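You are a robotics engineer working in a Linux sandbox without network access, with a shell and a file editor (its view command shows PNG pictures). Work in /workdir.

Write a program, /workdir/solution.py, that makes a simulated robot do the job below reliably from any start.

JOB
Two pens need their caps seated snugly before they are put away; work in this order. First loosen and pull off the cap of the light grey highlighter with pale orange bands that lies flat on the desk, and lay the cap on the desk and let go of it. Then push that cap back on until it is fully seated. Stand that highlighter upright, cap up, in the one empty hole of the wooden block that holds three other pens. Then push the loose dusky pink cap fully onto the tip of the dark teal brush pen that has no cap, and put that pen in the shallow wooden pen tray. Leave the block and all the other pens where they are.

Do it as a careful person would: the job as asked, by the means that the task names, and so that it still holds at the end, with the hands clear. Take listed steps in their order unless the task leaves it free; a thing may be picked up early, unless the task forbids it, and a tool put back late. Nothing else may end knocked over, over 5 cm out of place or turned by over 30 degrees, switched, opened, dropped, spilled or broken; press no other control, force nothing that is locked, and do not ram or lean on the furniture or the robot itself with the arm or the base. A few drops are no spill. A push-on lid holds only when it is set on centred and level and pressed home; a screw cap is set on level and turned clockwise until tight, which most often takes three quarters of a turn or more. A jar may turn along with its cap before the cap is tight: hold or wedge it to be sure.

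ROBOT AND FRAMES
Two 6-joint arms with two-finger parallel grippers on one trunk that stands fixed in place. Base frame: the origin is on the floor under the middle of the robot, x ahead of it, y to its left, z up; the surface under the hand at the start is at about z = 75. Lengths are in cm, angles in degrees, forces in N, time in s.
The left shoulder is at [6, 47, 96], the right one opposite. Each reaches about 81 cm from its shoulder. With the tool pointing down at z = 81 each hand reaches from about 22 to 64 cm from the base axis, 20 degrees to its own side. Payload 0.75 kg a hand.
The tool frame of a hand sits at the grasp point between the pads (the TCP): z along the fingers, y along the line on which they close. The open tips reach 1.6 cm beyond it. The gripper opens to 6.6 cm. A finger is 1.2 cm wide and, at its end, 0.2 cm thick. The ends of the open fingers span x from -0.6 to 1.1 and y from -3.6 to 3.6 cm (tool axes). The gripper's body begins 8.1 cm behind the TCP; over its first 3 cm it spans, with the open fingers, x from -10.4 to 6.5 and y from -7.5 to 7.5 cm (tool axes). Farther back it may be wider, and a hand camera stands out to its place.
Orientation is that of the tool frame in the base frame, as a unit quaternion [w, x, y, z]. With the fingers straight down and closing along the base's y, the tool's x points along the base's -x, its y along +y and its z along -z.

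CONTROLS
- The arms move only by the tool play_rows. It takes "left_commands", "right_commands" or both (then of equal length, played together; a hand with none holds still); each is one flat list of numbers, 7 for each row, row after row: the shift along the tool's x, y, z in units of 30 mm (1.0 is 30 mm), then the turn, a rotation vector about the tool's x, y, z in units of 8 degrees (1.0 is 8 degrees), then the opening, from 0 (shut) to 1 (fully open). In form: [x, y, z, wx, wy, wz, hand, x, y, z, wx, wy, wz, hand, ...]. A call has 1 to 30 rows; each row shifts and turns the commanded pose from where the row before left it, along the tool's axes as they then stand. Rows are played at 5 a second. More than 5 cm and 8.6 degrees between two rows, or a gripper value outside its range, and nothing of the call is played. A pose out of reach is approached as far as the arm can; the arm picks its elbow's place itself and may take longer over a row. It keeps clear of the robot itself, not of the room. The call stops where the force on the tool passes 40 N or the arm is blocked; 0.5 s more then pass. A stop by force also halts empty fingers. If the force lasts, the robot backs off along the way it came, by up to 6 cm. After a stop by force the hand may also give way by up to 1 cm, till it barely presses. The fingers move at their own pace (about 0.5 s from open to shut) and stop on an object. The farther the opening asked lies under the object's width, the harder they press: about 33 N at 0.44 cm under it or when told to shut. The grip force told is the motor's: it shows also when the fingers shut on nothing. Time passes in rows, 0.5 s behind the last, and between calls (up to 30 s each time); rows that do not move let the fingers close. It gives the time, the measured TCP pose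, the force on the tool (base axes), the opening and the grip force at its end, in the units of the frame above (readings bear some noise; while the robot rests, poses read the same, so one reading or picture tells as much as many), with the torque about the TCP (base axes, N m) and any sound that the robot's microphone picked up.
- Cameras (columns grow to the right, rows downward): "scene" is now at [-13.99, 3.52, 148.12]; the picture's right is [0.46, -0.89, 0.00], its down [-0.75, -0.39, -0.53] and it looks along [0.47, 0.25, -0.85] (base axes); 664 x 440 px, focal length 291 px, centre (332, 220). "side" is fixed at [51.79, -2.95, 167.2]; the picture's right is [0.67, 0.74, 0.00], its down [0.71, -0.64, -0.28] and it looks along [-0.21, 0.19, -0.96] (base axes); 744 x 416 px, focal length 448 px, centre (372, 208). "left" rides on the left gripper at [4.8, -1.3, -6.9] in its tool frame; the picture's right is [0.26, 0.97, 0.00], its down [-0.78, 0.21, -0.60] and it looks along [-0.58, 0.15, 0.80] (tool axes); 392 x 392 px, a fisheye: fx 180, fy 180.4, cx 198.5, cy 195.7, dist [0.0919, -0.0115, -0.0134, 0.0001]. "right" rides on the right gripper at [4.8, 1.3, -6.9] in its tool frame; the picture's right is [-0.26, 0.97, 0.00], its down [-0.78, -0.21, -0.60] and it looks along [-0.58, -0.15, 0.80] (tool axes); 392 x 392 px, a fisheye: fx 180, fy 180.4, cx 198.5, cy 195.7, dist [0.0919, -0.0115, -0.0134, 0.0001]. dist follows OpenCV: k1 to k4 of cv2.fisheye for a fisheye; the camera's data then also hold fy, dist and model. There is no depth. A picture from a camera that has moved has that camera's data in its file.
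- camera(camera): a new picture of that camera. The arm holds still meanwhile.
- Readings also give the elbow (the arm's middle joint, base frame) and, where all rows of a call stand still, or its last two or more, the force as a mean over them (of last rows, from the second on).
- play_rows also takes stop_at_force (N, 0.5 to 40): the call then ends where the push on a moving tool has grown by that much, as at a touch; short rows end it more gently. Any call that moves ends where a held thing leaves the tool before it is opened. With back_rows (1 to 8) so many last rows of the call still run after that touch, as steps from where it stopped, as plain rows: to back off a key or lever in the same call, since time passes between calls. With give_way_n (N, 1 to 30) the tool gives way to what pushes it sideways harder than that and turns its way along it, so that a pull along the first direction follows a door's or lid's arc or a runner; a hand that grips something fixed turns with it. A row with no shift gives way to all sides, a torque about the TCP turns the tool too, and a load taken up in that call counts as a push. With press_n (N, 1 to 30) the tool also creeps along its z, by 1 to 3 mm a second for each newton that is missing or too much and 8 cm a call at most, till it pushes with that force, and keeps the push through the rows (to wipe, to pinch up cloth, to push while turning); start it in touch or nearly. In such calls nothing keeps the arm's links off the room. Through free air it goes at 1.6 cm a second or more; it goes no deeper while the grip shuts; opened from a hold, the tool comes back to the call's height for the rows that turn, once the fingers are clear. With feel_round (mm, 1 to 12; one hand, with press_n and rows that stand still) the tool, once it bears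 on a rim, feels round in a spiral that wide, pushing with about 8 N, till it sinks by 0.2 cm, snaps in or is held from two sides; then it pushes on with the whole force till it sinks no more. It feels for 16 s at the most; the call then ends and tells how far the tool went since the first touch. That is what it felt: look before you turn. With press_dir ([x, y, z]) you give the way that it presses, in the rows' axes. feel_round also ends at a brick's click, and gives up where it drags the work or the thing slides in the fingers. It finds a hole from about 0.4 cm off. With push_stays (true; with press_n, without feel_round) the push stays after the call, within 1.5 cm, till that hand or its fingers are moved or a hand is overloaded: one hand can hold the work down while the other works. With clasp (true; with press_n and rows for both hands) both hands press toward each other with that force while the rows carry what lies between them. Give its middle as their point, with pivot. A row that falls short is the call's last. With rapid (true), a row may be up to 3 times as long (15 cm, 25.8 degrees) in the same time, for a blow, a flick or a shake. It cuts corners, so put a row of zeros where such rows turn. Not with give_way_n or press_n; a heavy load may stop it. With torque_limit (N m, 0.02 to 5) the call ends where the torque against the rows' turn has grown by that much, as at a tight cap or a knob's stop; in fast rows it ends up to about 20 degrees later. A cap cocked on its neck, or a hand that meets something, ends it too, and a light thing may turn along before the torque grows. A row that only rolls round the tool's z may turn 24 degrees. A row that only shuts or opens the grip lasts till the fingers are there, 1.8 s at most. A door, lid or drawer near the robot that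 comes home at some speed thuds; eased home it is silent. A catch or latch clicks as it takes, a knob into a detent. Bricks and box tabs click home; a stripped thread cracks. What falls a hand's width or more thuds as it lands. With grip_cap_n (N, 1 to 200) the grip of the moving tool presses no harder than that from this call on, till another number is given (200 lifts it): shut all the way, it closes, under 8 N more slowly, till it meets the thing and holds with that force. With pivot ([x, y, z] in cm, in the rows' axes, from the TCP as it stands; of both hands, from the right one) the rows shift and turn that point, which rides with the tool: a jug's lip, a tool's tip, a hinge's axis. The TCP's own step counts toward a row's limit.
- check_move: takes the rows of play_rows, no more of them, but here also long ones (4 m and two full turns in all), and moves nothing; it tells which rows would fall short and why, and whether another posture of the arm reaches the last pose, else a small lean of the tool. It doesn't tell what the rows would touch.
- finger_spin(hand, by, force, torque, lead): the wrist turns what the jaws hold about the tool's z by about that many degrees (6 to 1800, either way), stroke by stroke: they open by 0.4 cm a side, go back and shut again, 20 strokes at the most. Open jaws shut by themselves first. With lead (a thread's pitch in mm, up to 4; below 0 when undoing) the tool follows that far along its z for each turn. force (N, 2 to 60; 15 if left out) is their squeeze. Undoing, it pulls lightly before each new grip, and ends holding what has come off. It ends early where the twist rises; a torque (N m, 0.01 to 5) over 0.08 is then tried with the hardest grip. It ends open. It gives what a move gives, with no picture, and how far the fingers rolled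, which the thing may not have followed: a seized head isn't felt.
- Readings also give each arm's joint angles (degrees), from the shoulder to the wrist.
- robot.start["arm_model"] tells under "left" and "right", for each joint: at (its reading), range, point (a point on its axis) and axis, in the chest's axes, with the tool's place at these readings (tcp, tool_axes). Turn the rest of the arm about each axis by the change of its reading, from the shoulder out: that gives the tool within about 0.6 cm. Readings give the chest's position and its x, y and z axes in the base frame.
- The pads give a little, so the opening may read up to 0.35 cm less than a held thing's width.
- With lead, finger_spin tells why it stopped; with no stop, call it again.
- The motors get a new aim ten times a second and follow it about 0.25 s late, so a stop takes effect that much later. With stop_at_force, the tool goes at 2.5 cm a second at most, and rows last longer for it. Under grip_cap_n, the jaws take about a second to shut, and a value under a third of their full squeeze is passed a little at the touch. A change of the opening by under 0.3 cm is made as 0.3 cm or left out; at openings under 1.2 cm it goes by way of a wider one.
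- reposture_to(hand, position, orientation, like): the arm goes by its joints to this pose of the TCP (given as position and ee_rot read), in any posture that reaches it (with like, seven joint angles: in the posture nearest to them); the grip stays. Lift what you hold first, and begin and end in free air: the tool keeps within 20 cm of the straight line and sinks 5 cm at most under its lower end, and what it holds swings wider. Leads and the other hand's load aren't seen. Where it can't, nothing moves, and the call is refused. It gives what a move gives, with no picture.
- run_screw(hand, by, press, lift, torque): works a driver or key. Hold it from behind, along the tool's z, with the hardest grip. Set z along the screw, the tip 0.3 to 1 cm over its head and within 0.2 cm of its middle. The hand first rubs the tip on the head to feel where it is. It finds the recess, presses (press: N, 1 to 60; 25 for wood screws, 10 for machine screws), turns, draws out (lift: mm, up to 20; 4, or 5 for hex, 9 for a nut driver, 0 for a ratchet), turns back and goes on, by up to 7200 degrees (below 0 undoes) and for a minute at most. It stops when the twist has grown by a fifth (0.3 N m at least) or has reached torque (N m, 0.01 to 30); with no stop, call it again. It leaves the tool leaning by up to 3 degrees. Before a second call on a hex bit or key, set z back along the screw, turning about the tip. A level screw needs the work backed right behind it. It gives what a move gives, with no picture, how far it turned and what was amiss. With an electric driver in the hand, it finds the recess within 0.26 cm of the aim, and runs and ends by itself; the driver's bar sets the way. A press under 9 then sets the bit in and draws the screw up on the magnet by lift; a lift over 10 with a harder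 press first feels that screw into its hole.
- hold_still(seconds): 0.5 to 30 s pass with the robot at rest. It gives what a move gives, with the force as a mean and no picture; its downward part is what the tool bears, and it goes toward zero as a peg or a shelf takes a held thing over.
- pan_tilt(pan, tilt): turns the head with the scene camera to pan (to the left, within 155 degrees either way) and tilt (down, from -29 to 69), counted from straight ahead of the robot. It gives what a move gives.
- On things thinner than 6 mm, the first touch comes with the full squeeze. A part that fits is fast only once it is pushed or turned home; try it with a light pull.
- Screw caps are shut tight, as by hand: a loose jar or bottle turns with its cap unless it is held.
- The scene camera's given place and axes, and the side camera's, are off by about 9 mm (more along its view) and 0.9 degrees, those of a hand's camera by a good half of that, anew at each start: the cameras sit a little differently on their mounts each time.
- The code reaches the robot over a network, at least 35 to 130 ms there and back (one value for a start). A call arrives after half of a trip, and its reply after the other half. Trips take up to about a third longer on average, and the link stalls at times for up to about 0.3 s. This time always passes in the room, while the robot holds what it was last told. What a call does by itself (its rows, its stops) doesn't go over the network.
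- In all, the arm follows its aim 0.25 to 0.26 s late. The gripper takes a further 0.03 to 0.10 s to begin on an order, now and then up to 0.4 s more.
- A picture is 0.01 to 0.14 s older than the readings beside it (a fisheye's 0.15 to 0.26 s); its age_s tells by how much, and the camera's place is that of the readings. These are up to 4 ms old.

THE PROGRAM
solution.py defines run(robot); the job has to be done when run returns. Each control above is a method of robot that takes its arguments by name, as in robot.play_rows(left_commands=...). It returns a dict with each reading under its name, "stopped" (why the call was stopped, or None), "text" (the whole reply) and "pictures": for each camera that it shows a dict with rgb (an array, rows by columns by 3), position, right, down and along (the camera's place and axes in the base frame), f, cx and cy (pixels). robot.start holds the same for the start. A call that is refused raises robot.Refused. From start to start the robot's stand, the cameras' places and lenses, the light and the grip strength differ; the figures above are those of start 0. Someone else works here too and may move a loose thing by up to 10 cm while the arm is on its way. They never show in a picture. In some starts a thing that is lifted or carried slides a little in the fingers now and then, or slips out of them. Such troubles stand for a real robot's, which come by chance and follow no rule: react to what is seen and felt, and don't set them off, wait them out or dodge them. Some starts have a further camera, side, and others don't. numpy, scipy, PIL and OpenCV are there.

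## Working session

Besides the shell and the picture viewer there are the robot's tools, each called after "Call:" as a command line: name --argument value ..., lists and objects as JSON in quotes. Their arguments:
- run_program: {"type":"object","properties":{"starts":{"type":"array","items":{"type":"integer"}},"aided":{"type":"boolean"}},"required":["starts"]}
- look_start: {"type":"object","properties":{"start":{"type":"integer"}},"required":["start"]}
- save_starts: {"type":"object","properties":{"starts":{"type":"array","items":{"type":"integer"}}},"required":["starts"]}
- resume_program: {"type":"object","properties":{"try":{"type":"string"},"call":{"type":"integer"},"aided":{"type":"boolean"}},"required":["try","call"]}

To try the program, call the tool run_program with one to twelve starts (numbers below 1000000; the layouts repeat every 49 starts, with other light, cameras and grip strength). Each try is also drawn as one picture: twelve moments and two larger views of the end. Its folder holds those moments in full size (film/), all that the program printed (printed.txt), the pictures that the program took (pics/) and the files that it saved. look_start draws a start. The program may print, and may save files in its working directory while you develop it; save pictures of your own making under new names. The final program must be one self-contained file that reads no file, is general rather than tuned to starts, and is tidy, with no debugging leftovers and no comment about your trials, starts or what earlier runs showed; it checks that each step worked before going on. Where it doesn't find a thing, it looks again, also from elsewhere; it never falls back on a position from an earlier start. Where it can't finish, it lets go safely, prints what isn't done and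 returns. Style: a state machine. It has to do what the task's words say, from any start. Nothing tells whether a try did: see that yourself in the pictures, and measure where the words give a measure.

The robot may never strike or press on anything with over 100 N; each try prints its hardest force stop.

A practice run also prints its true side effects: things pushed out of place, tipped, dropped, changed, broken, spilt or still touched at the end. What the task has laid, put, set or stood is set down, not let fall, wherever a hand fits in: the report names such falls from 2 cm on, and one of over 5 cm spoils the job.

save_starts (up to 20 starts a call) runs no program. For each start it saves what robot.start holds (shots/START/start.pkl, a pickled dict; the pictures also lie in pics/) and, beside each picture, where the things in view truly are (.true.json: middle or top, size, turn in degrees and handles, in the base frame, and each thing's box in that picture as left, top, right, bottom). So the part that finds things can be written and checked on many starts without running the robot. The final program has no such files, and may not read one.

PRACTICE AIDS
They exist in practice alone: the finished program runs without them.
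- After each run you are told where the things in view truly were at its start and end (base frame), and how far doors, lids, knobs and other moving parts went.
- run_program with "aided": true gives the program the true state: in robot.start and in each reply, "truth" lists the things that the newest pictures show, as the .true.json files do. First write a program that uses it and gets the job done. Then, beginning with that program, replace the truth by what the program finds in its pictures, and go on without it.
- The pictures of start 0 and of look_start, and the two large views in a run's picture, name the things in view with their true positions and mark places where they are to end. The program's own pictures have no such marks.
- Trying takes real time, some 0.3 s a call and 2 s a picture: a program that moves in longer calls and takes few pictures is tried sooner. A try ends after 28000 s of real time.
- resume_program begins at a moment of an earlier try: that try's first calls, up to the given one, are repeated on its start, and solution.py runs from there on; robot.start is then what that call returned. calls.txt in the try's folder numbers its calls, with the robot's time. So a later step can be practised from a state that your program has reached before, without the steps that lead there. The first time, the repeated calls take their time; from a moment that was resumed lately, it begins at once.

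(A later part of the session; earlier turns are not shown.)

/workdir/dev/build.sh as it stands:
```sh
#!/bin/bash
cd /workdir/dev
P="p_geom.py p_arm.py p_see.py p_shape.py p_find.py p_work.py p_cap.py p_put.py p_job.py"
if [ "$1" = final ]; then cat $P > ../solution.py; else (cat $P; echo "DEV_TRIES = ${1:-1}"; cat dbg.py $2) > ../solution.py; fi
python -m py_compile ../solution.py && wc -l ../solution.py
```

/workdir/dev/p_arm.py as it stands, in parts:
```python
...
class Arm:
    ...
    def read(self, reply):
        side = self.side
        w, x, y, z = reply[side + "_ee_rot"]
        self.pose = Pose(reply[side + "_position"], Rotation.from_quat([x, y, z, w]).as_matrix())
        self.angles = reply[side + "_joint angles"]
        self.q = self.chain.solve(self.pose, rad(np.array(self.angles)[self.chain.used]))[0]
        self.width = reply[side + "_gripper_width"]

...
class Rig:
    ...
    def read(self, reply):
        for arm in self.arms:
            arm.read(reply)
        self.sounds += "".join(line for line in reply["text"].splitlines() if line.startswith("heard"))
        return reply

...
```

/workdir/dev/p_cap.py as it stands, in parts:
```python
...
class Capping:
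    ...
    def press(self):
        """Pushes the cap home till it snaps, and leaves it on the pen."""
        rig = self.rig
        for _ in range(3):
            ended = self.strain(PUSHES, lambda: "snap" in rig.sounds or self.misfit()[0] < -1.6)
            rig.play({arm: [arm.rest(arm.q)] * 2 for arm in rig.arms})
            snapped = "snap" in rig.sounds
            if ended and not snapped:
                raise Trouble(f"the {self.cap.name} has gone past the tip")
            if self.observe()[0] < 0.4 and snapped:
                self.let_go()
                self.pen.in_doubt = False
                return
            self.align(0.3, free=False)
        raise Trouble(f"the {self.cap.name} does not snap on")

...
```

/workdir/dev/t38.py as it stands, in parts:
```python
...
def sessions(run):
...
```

View /workdir/m1.png

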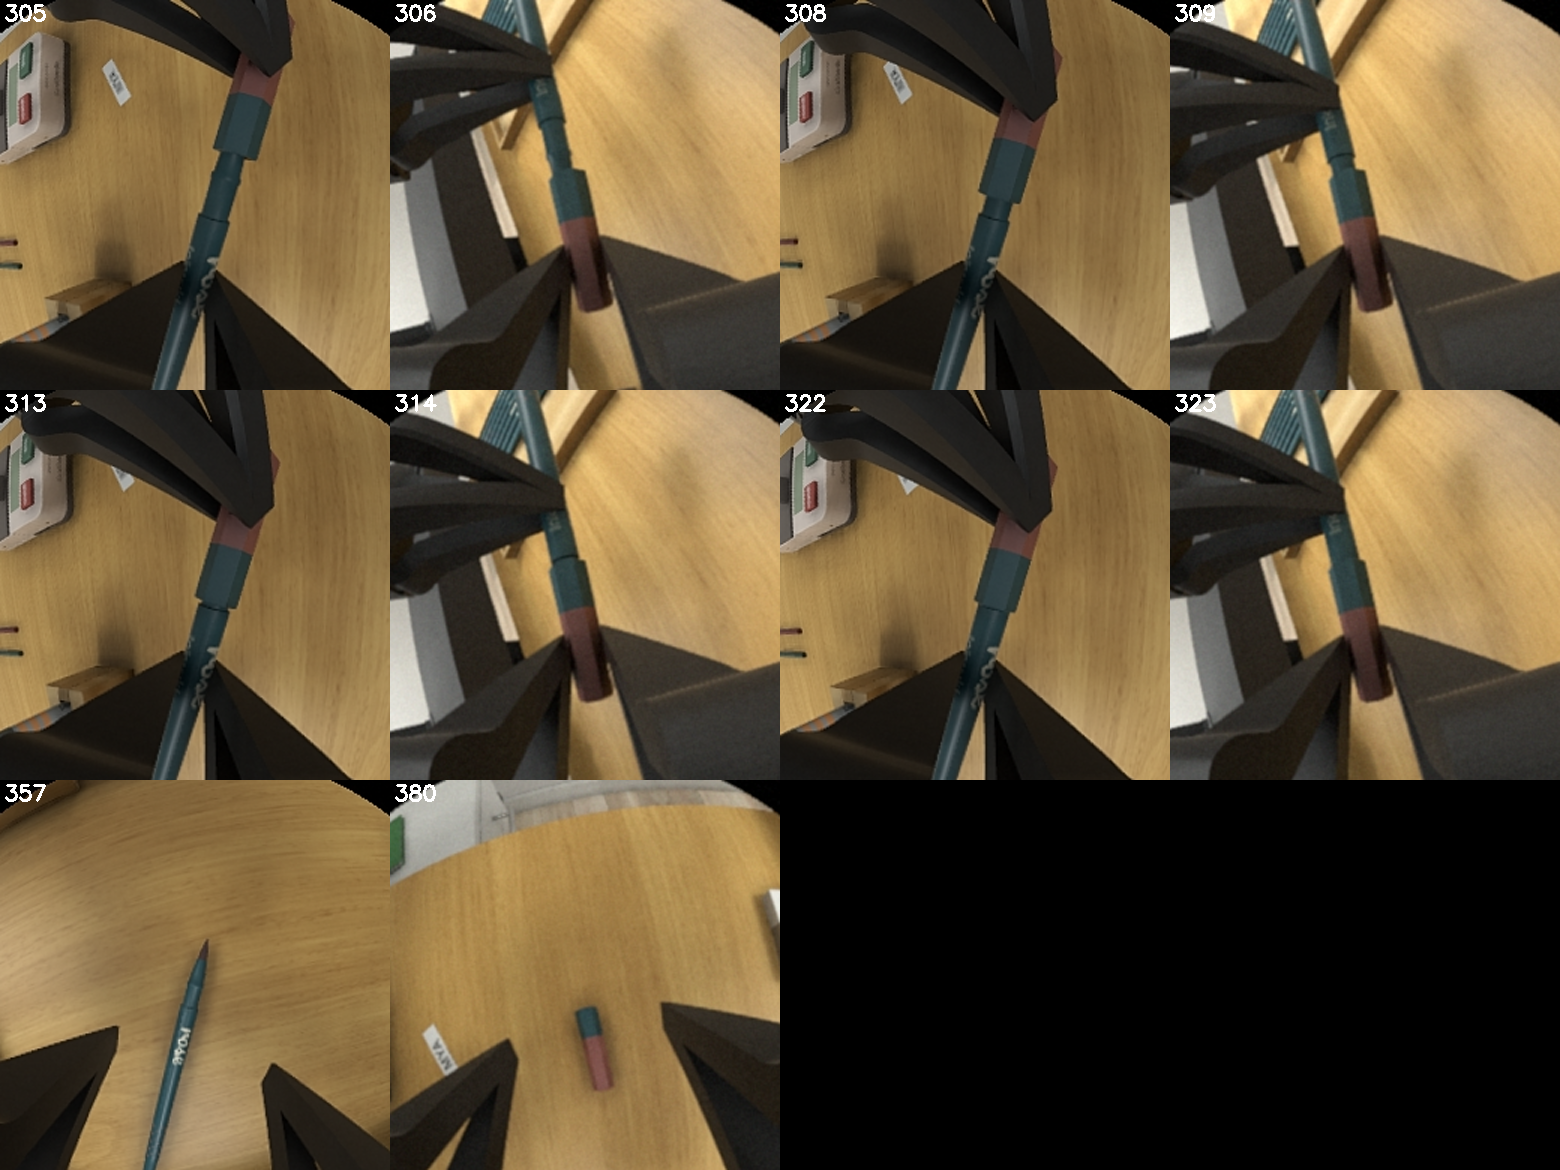

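```bash
cd /workdir/dev; export OMP_NUM_THREADS=1; sed -n '280,340p' /workdir/runs/050_start163429/calls.txt | awk '{printf "%s %s %s | ", $1,$2,$4} END {print ""}'; python - <<'E'
import sys; sys.argv=['x']
from t38 import *
for i,s in enumerate(sessions('050_start163429')): print(i,s['pen_side'],s['pairs'][0],s['pairs'][-1],len(s['pairs']))
E
python t38.py 050_start163429 1 -5 -4 -3 -2 -1
```

```text
280 624.8 play_rows | 281 624.9 camera | 282 625.1 camera | 283 625.8 camera | 284 625.9 camera | 285 628.9 play_rows | 286 630.7 play_rows | 287 632.6 play_rows | 288 632.7 camera | 289 632.9 camera | 290 635.5 play_rows | 291 637.3 play_rows | 292 637.4 camera | 293 637.8 camera | 294 641.1 play_rows | 295 643.0 play_rows | 296 645.1 play_rows | 297 645.2 camera | 298 645.3 camera | 299 647.9 play_rows | 300 648.0 camera | 301 648.2 camera | 302 651.5 play_rows | 303 653.3 play_rows | 304 655.2 play_rows | 305 655.3 camera | 306 655.5 camera | 307 658.6 play_rows | 308 658.8 camera | 309 658.9 camera | 310 661.7 play_rows | 311 663.5 play_rows | 312 665.4 play_rows | 313 665.5 camera | 314 665.6 camera | 315 667.2 play_rows | 316 668.2 play_rows | 317 669.3 play_rows | 318 670.3 play_rows | 319 671.4 play_rows | 320 672.5 play_rows | 321 673.7 play_rows | 322 673.9 camera | 323 674.0 camera | 324 676.4 play_rows | 325 678.2 play_rows | 326 680.1 play_rows | 327 681.1 play_rows | 328 682.2 play_rows | 329 683.2 play_rows | 330 684.3 play_rows | 331 685.3 play_rows | 332 686.4 play_rows | 333 687.6 play_rows | 334 688.8 play_rows | 335 690.1 play_rows | 336 691.3 play_rows | 337 692.4 play_rows | 338 693.6 play_rows | 339 694.8 hold_still | 340 697.6 play_rows | 
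0 right (102, 103) (136, 137) 8
1 left (276, 277) (322, 323) 11
2 left (426, 427) (462, 463) 9
276 [6.77 2.56 3.56 0.  ] [1.98 1.63] [0.71, 0.54, 0.53] | [-2.25  0.05] 10 | [2.94 0.05] 29
281 [4.33 0.03 7.31 1.  ] [-0.02 -0.01] [0.72, 0.63, 0.47, 0.74, 0.66] | [-2.21 -0.04] 9 | [2.97 0.06] 30
283 [4.31 0.03 7.68 1.  ] [-0.02 -0.01] [0.72, 0.64, 0.46, 0.75, 0.65] | [-2.21 -0.05] 9 | [2.97 0.09] 30
288 [4.47 0.22 0.81 1.  ] [-0.19  0.11] [0.7, 0.62, 0.48, 0.66, 0.61] | [-2.21 -0.04] 9 | [2.96 0.06] 29
292 [4.51 0.05 0.17 1.  ] [-0.04 -0.02] [0.7, 0.62, 0.44, 0.67, 0.61] | [-2.2  -0.06] 9 | [2.93 0.04] 28
297 [2.87 0.13 0.67 1.  ] [ 0.12 -0.05] [0.77, 0.61, 0.42, 0.76, 0.54] | [-2.35 -0.1 ] 9 | [2.93 0.08] 29
300 [3.09 0.06 0.23 1.  ] [-0.02 -0.06] [0.77, 0.61, 0.42, 0.77, 0.6] | [-2.36 -0.12] 9 | [2.94 0.08] 29
305 [2.13 0.13 0.52 1.  ] [-0.08 -0.1 ] [0.71, 0.55, 0.39, 0.56] | [-2.22 -0.02] 10 | [2.92 0.11] 30
308 [0.91 0.03 0.77 1.  ] [ 0.01 -0.03] [0.67, 0.52, 0.34, 0.54] | [-2.1  0. ] 11 | [2.92 0.12] 30
313 [0.54 0.01 0.44 1.  ] [-0.01  0.01] [0.67, 0.51, 0.35, 0.52] | [-2.01  0.02] 10 | [2.92 0.12] 31
322 [0.53 0.02 0.16 1.  ] [-0.02 -0.  ] [0.66, 0.51, 0.35, 0.54] | [-1.89  0.02] 11 | [2.91 0.11] 31
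```

View /workdir/m.png

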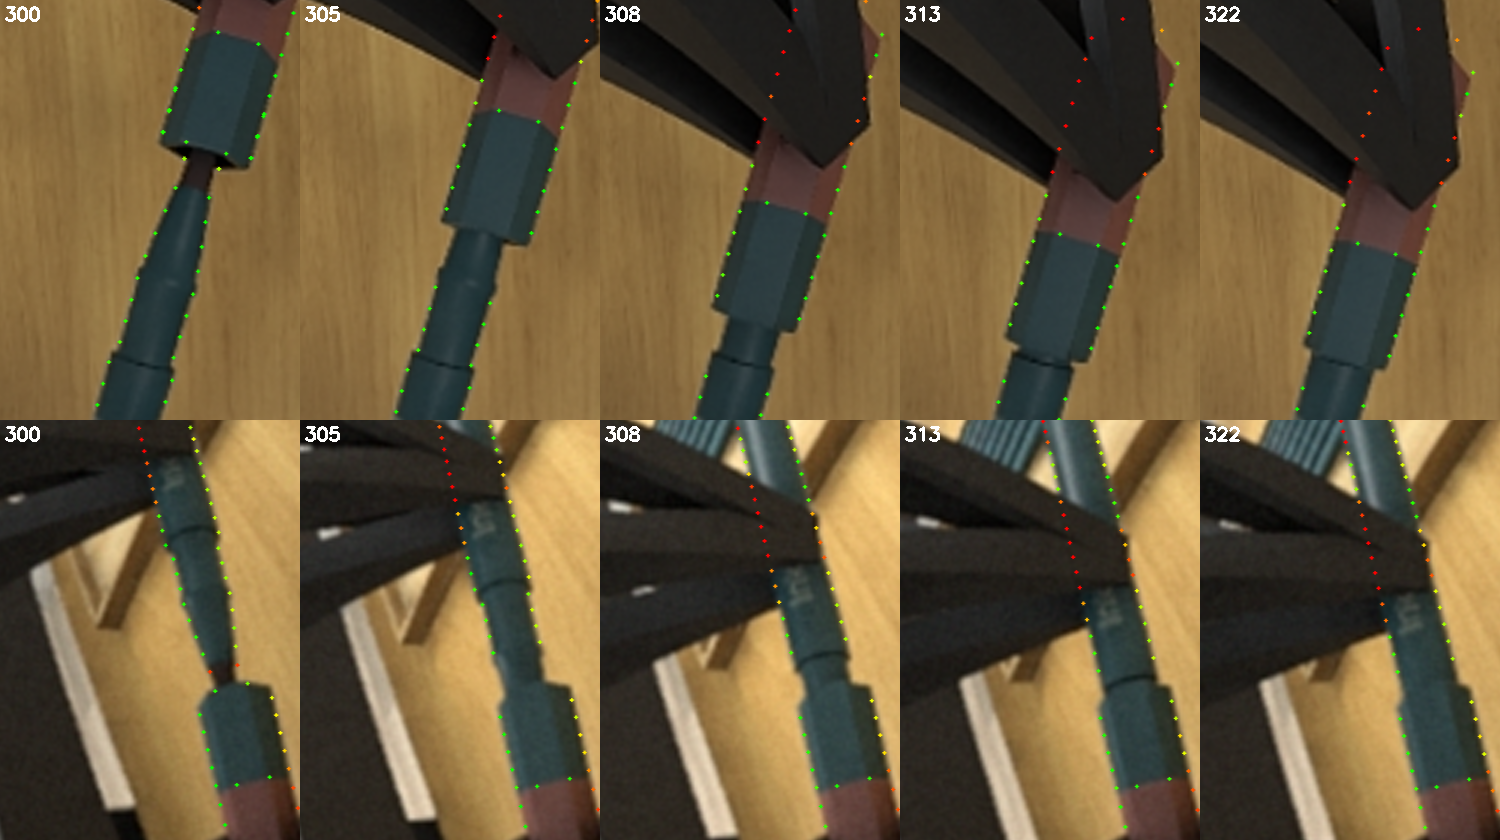

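```bash
cd /workdir/dev; export OMP_NUM_THREADS=1; python - <<'E'
import glob,re,numpy as np
R={'recap':[], 'cap_brush':[]}
for f in sorted(glob.glob('/workdir/runs/0[2-4]*/log.txt')):
    L=open(f).read().split('\n'); state=None; pend=False
    for l in L:
        if l.startswith('=='): state=l.split()[1]; pend=False
        if 'heard' in l and 'snap' in l: pend=True
        if 'heard' in l and 'pop' in l: pend=False
        if pend and l.startswith('  MISFIT'):
            pend=False
            n=re.findall(r'-?\d+\.?\d*',l)
            if 'None' in l: t=np.nan
            else: t=float(n[-1])
            R.setdefault(state,[]).append((float(n[0]),t,f[14:-8]))
for k,v in R.items():
    if not v: continue
    a=np.array([x[:2] for x in v]); print(k,len(a),'measured',np.percentile(a[:,0],[0,5,50,95,100]).round(2),'true',np.nanpercentile(a[:,1],[0,5,50,95,100]).round(2))
    print([x for x in v if x[0]>0.3 or abs(x[1])>0.2])
E
grep -h "heard" /workdir/runs/04*/log.txt | sed 's/.*\[//' | sed 's/[0-9.]\+/N/g' | sort | uniq -c | sort -rn | head
```

```text
recap 161 measured [-0.14  0.    0.05  0.09  0.13] true [-0.09 -0.05 -0.02  0.08  0.09]
[]
cap_brush 103 measured [-1.27 -0.73 -0.22  0.11  0.32] true [-0.04 -0.02  0.05  0.11  0.13]
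[(0.32, 0.01, '029_start4'), (0.32, 0.02, '033_start40')]
    104 'heard: snap']
     79 'heard: pop']
      1 'heard: thud, thud']
```

View /workdir/m2.png

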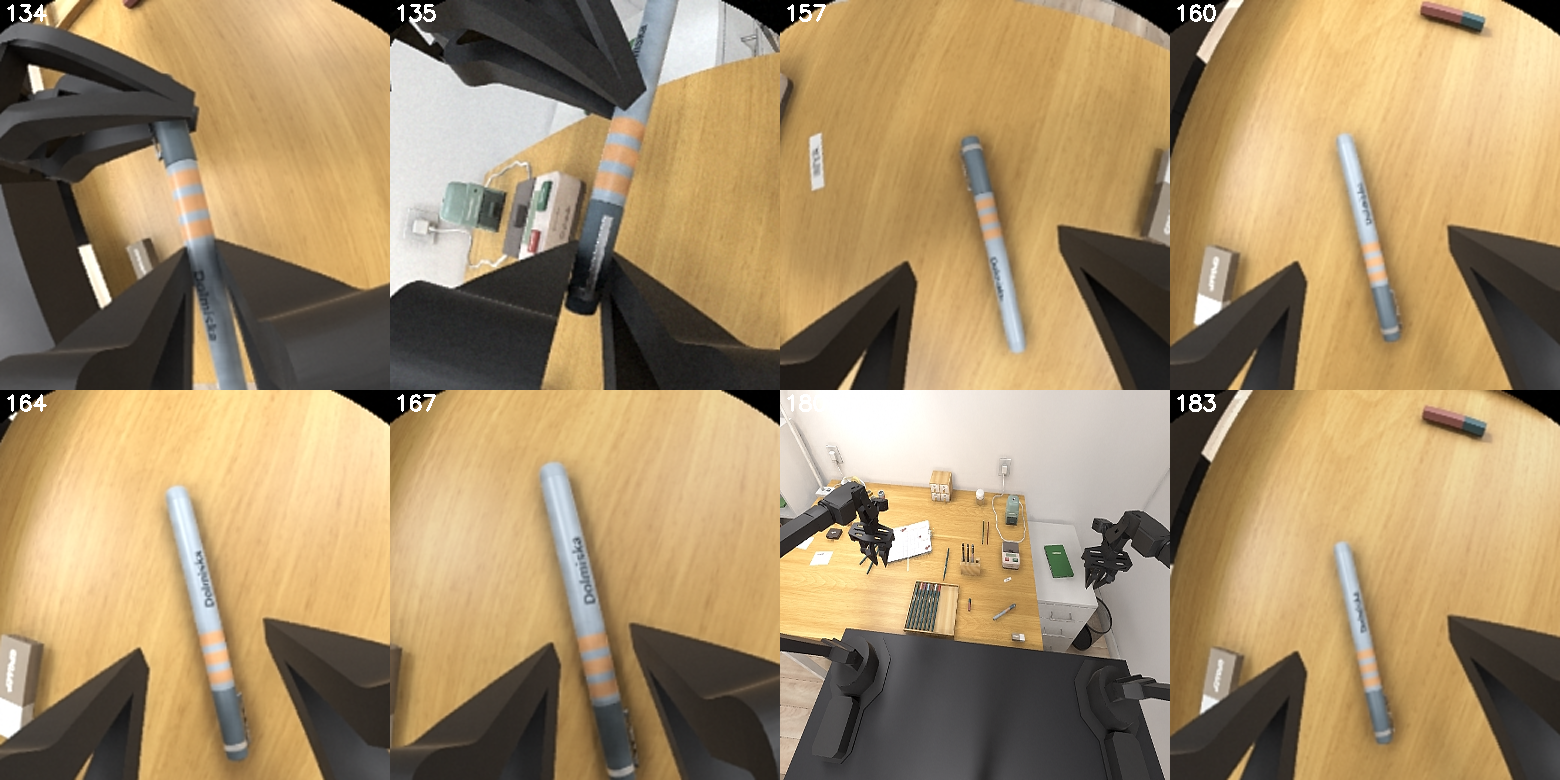

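View /workdir/m3.png

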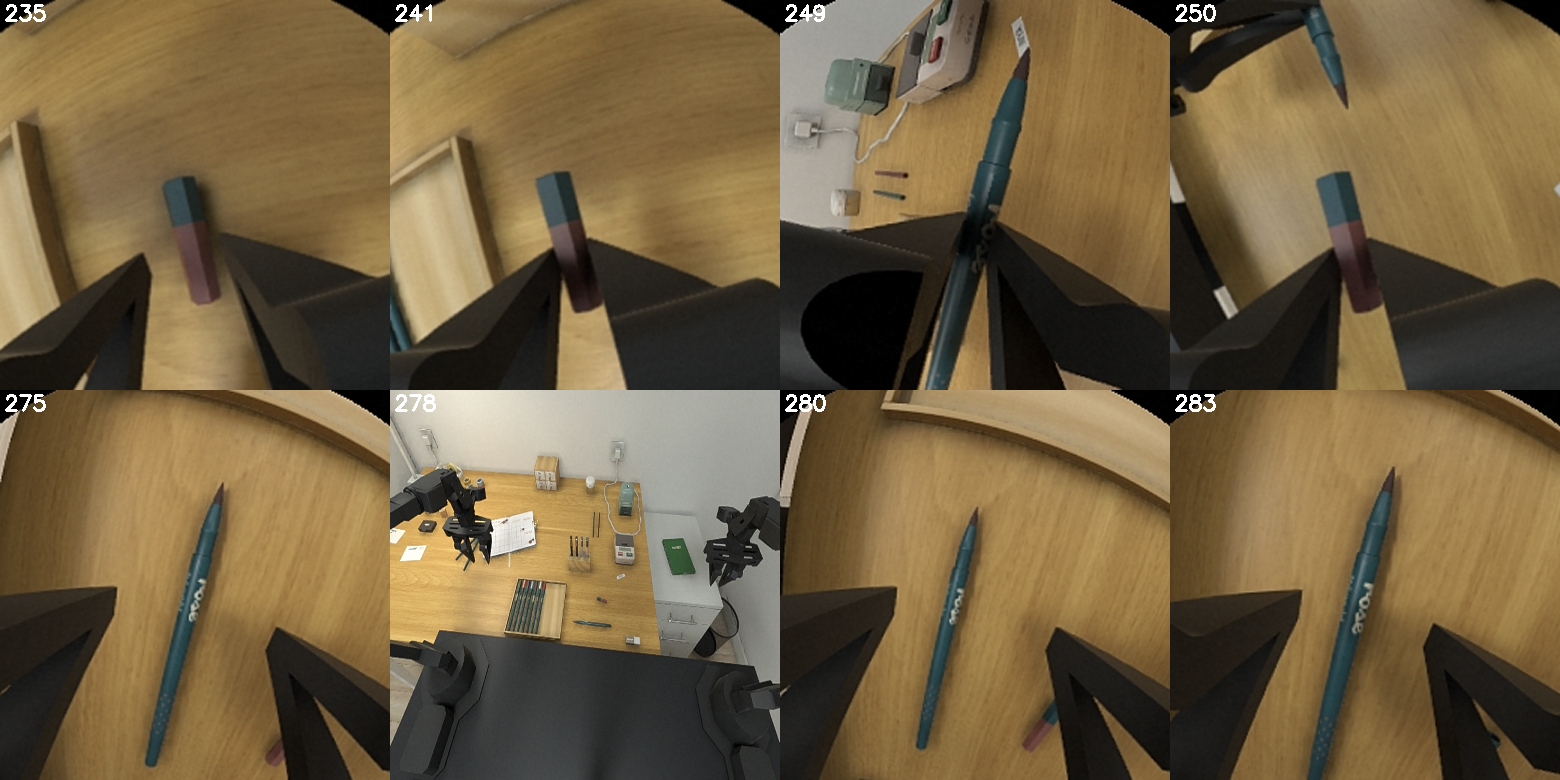

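```bash
cd /workdir/dev; rm -f /workdir/m1.png /workdir/m2.png /workdir/m3.png; mkdir -p bak8; cp p_*.py bak8/; sed -i 's/if self.observe()\[0\] < 0.4 and snapped:/if self.observe()[0] < 0.9 and snapped:/' p_cap.py; diff bak8/p_cap.py p_cap.py; ./build.sh final; cp ../solution.py final_v5.py
```

```text
234c234
<             if self.observe()[0] < 0.4 and snapped:
---
>             if self.observe()[0] < 0.9 and snapped:
2026 ../solution.py
```

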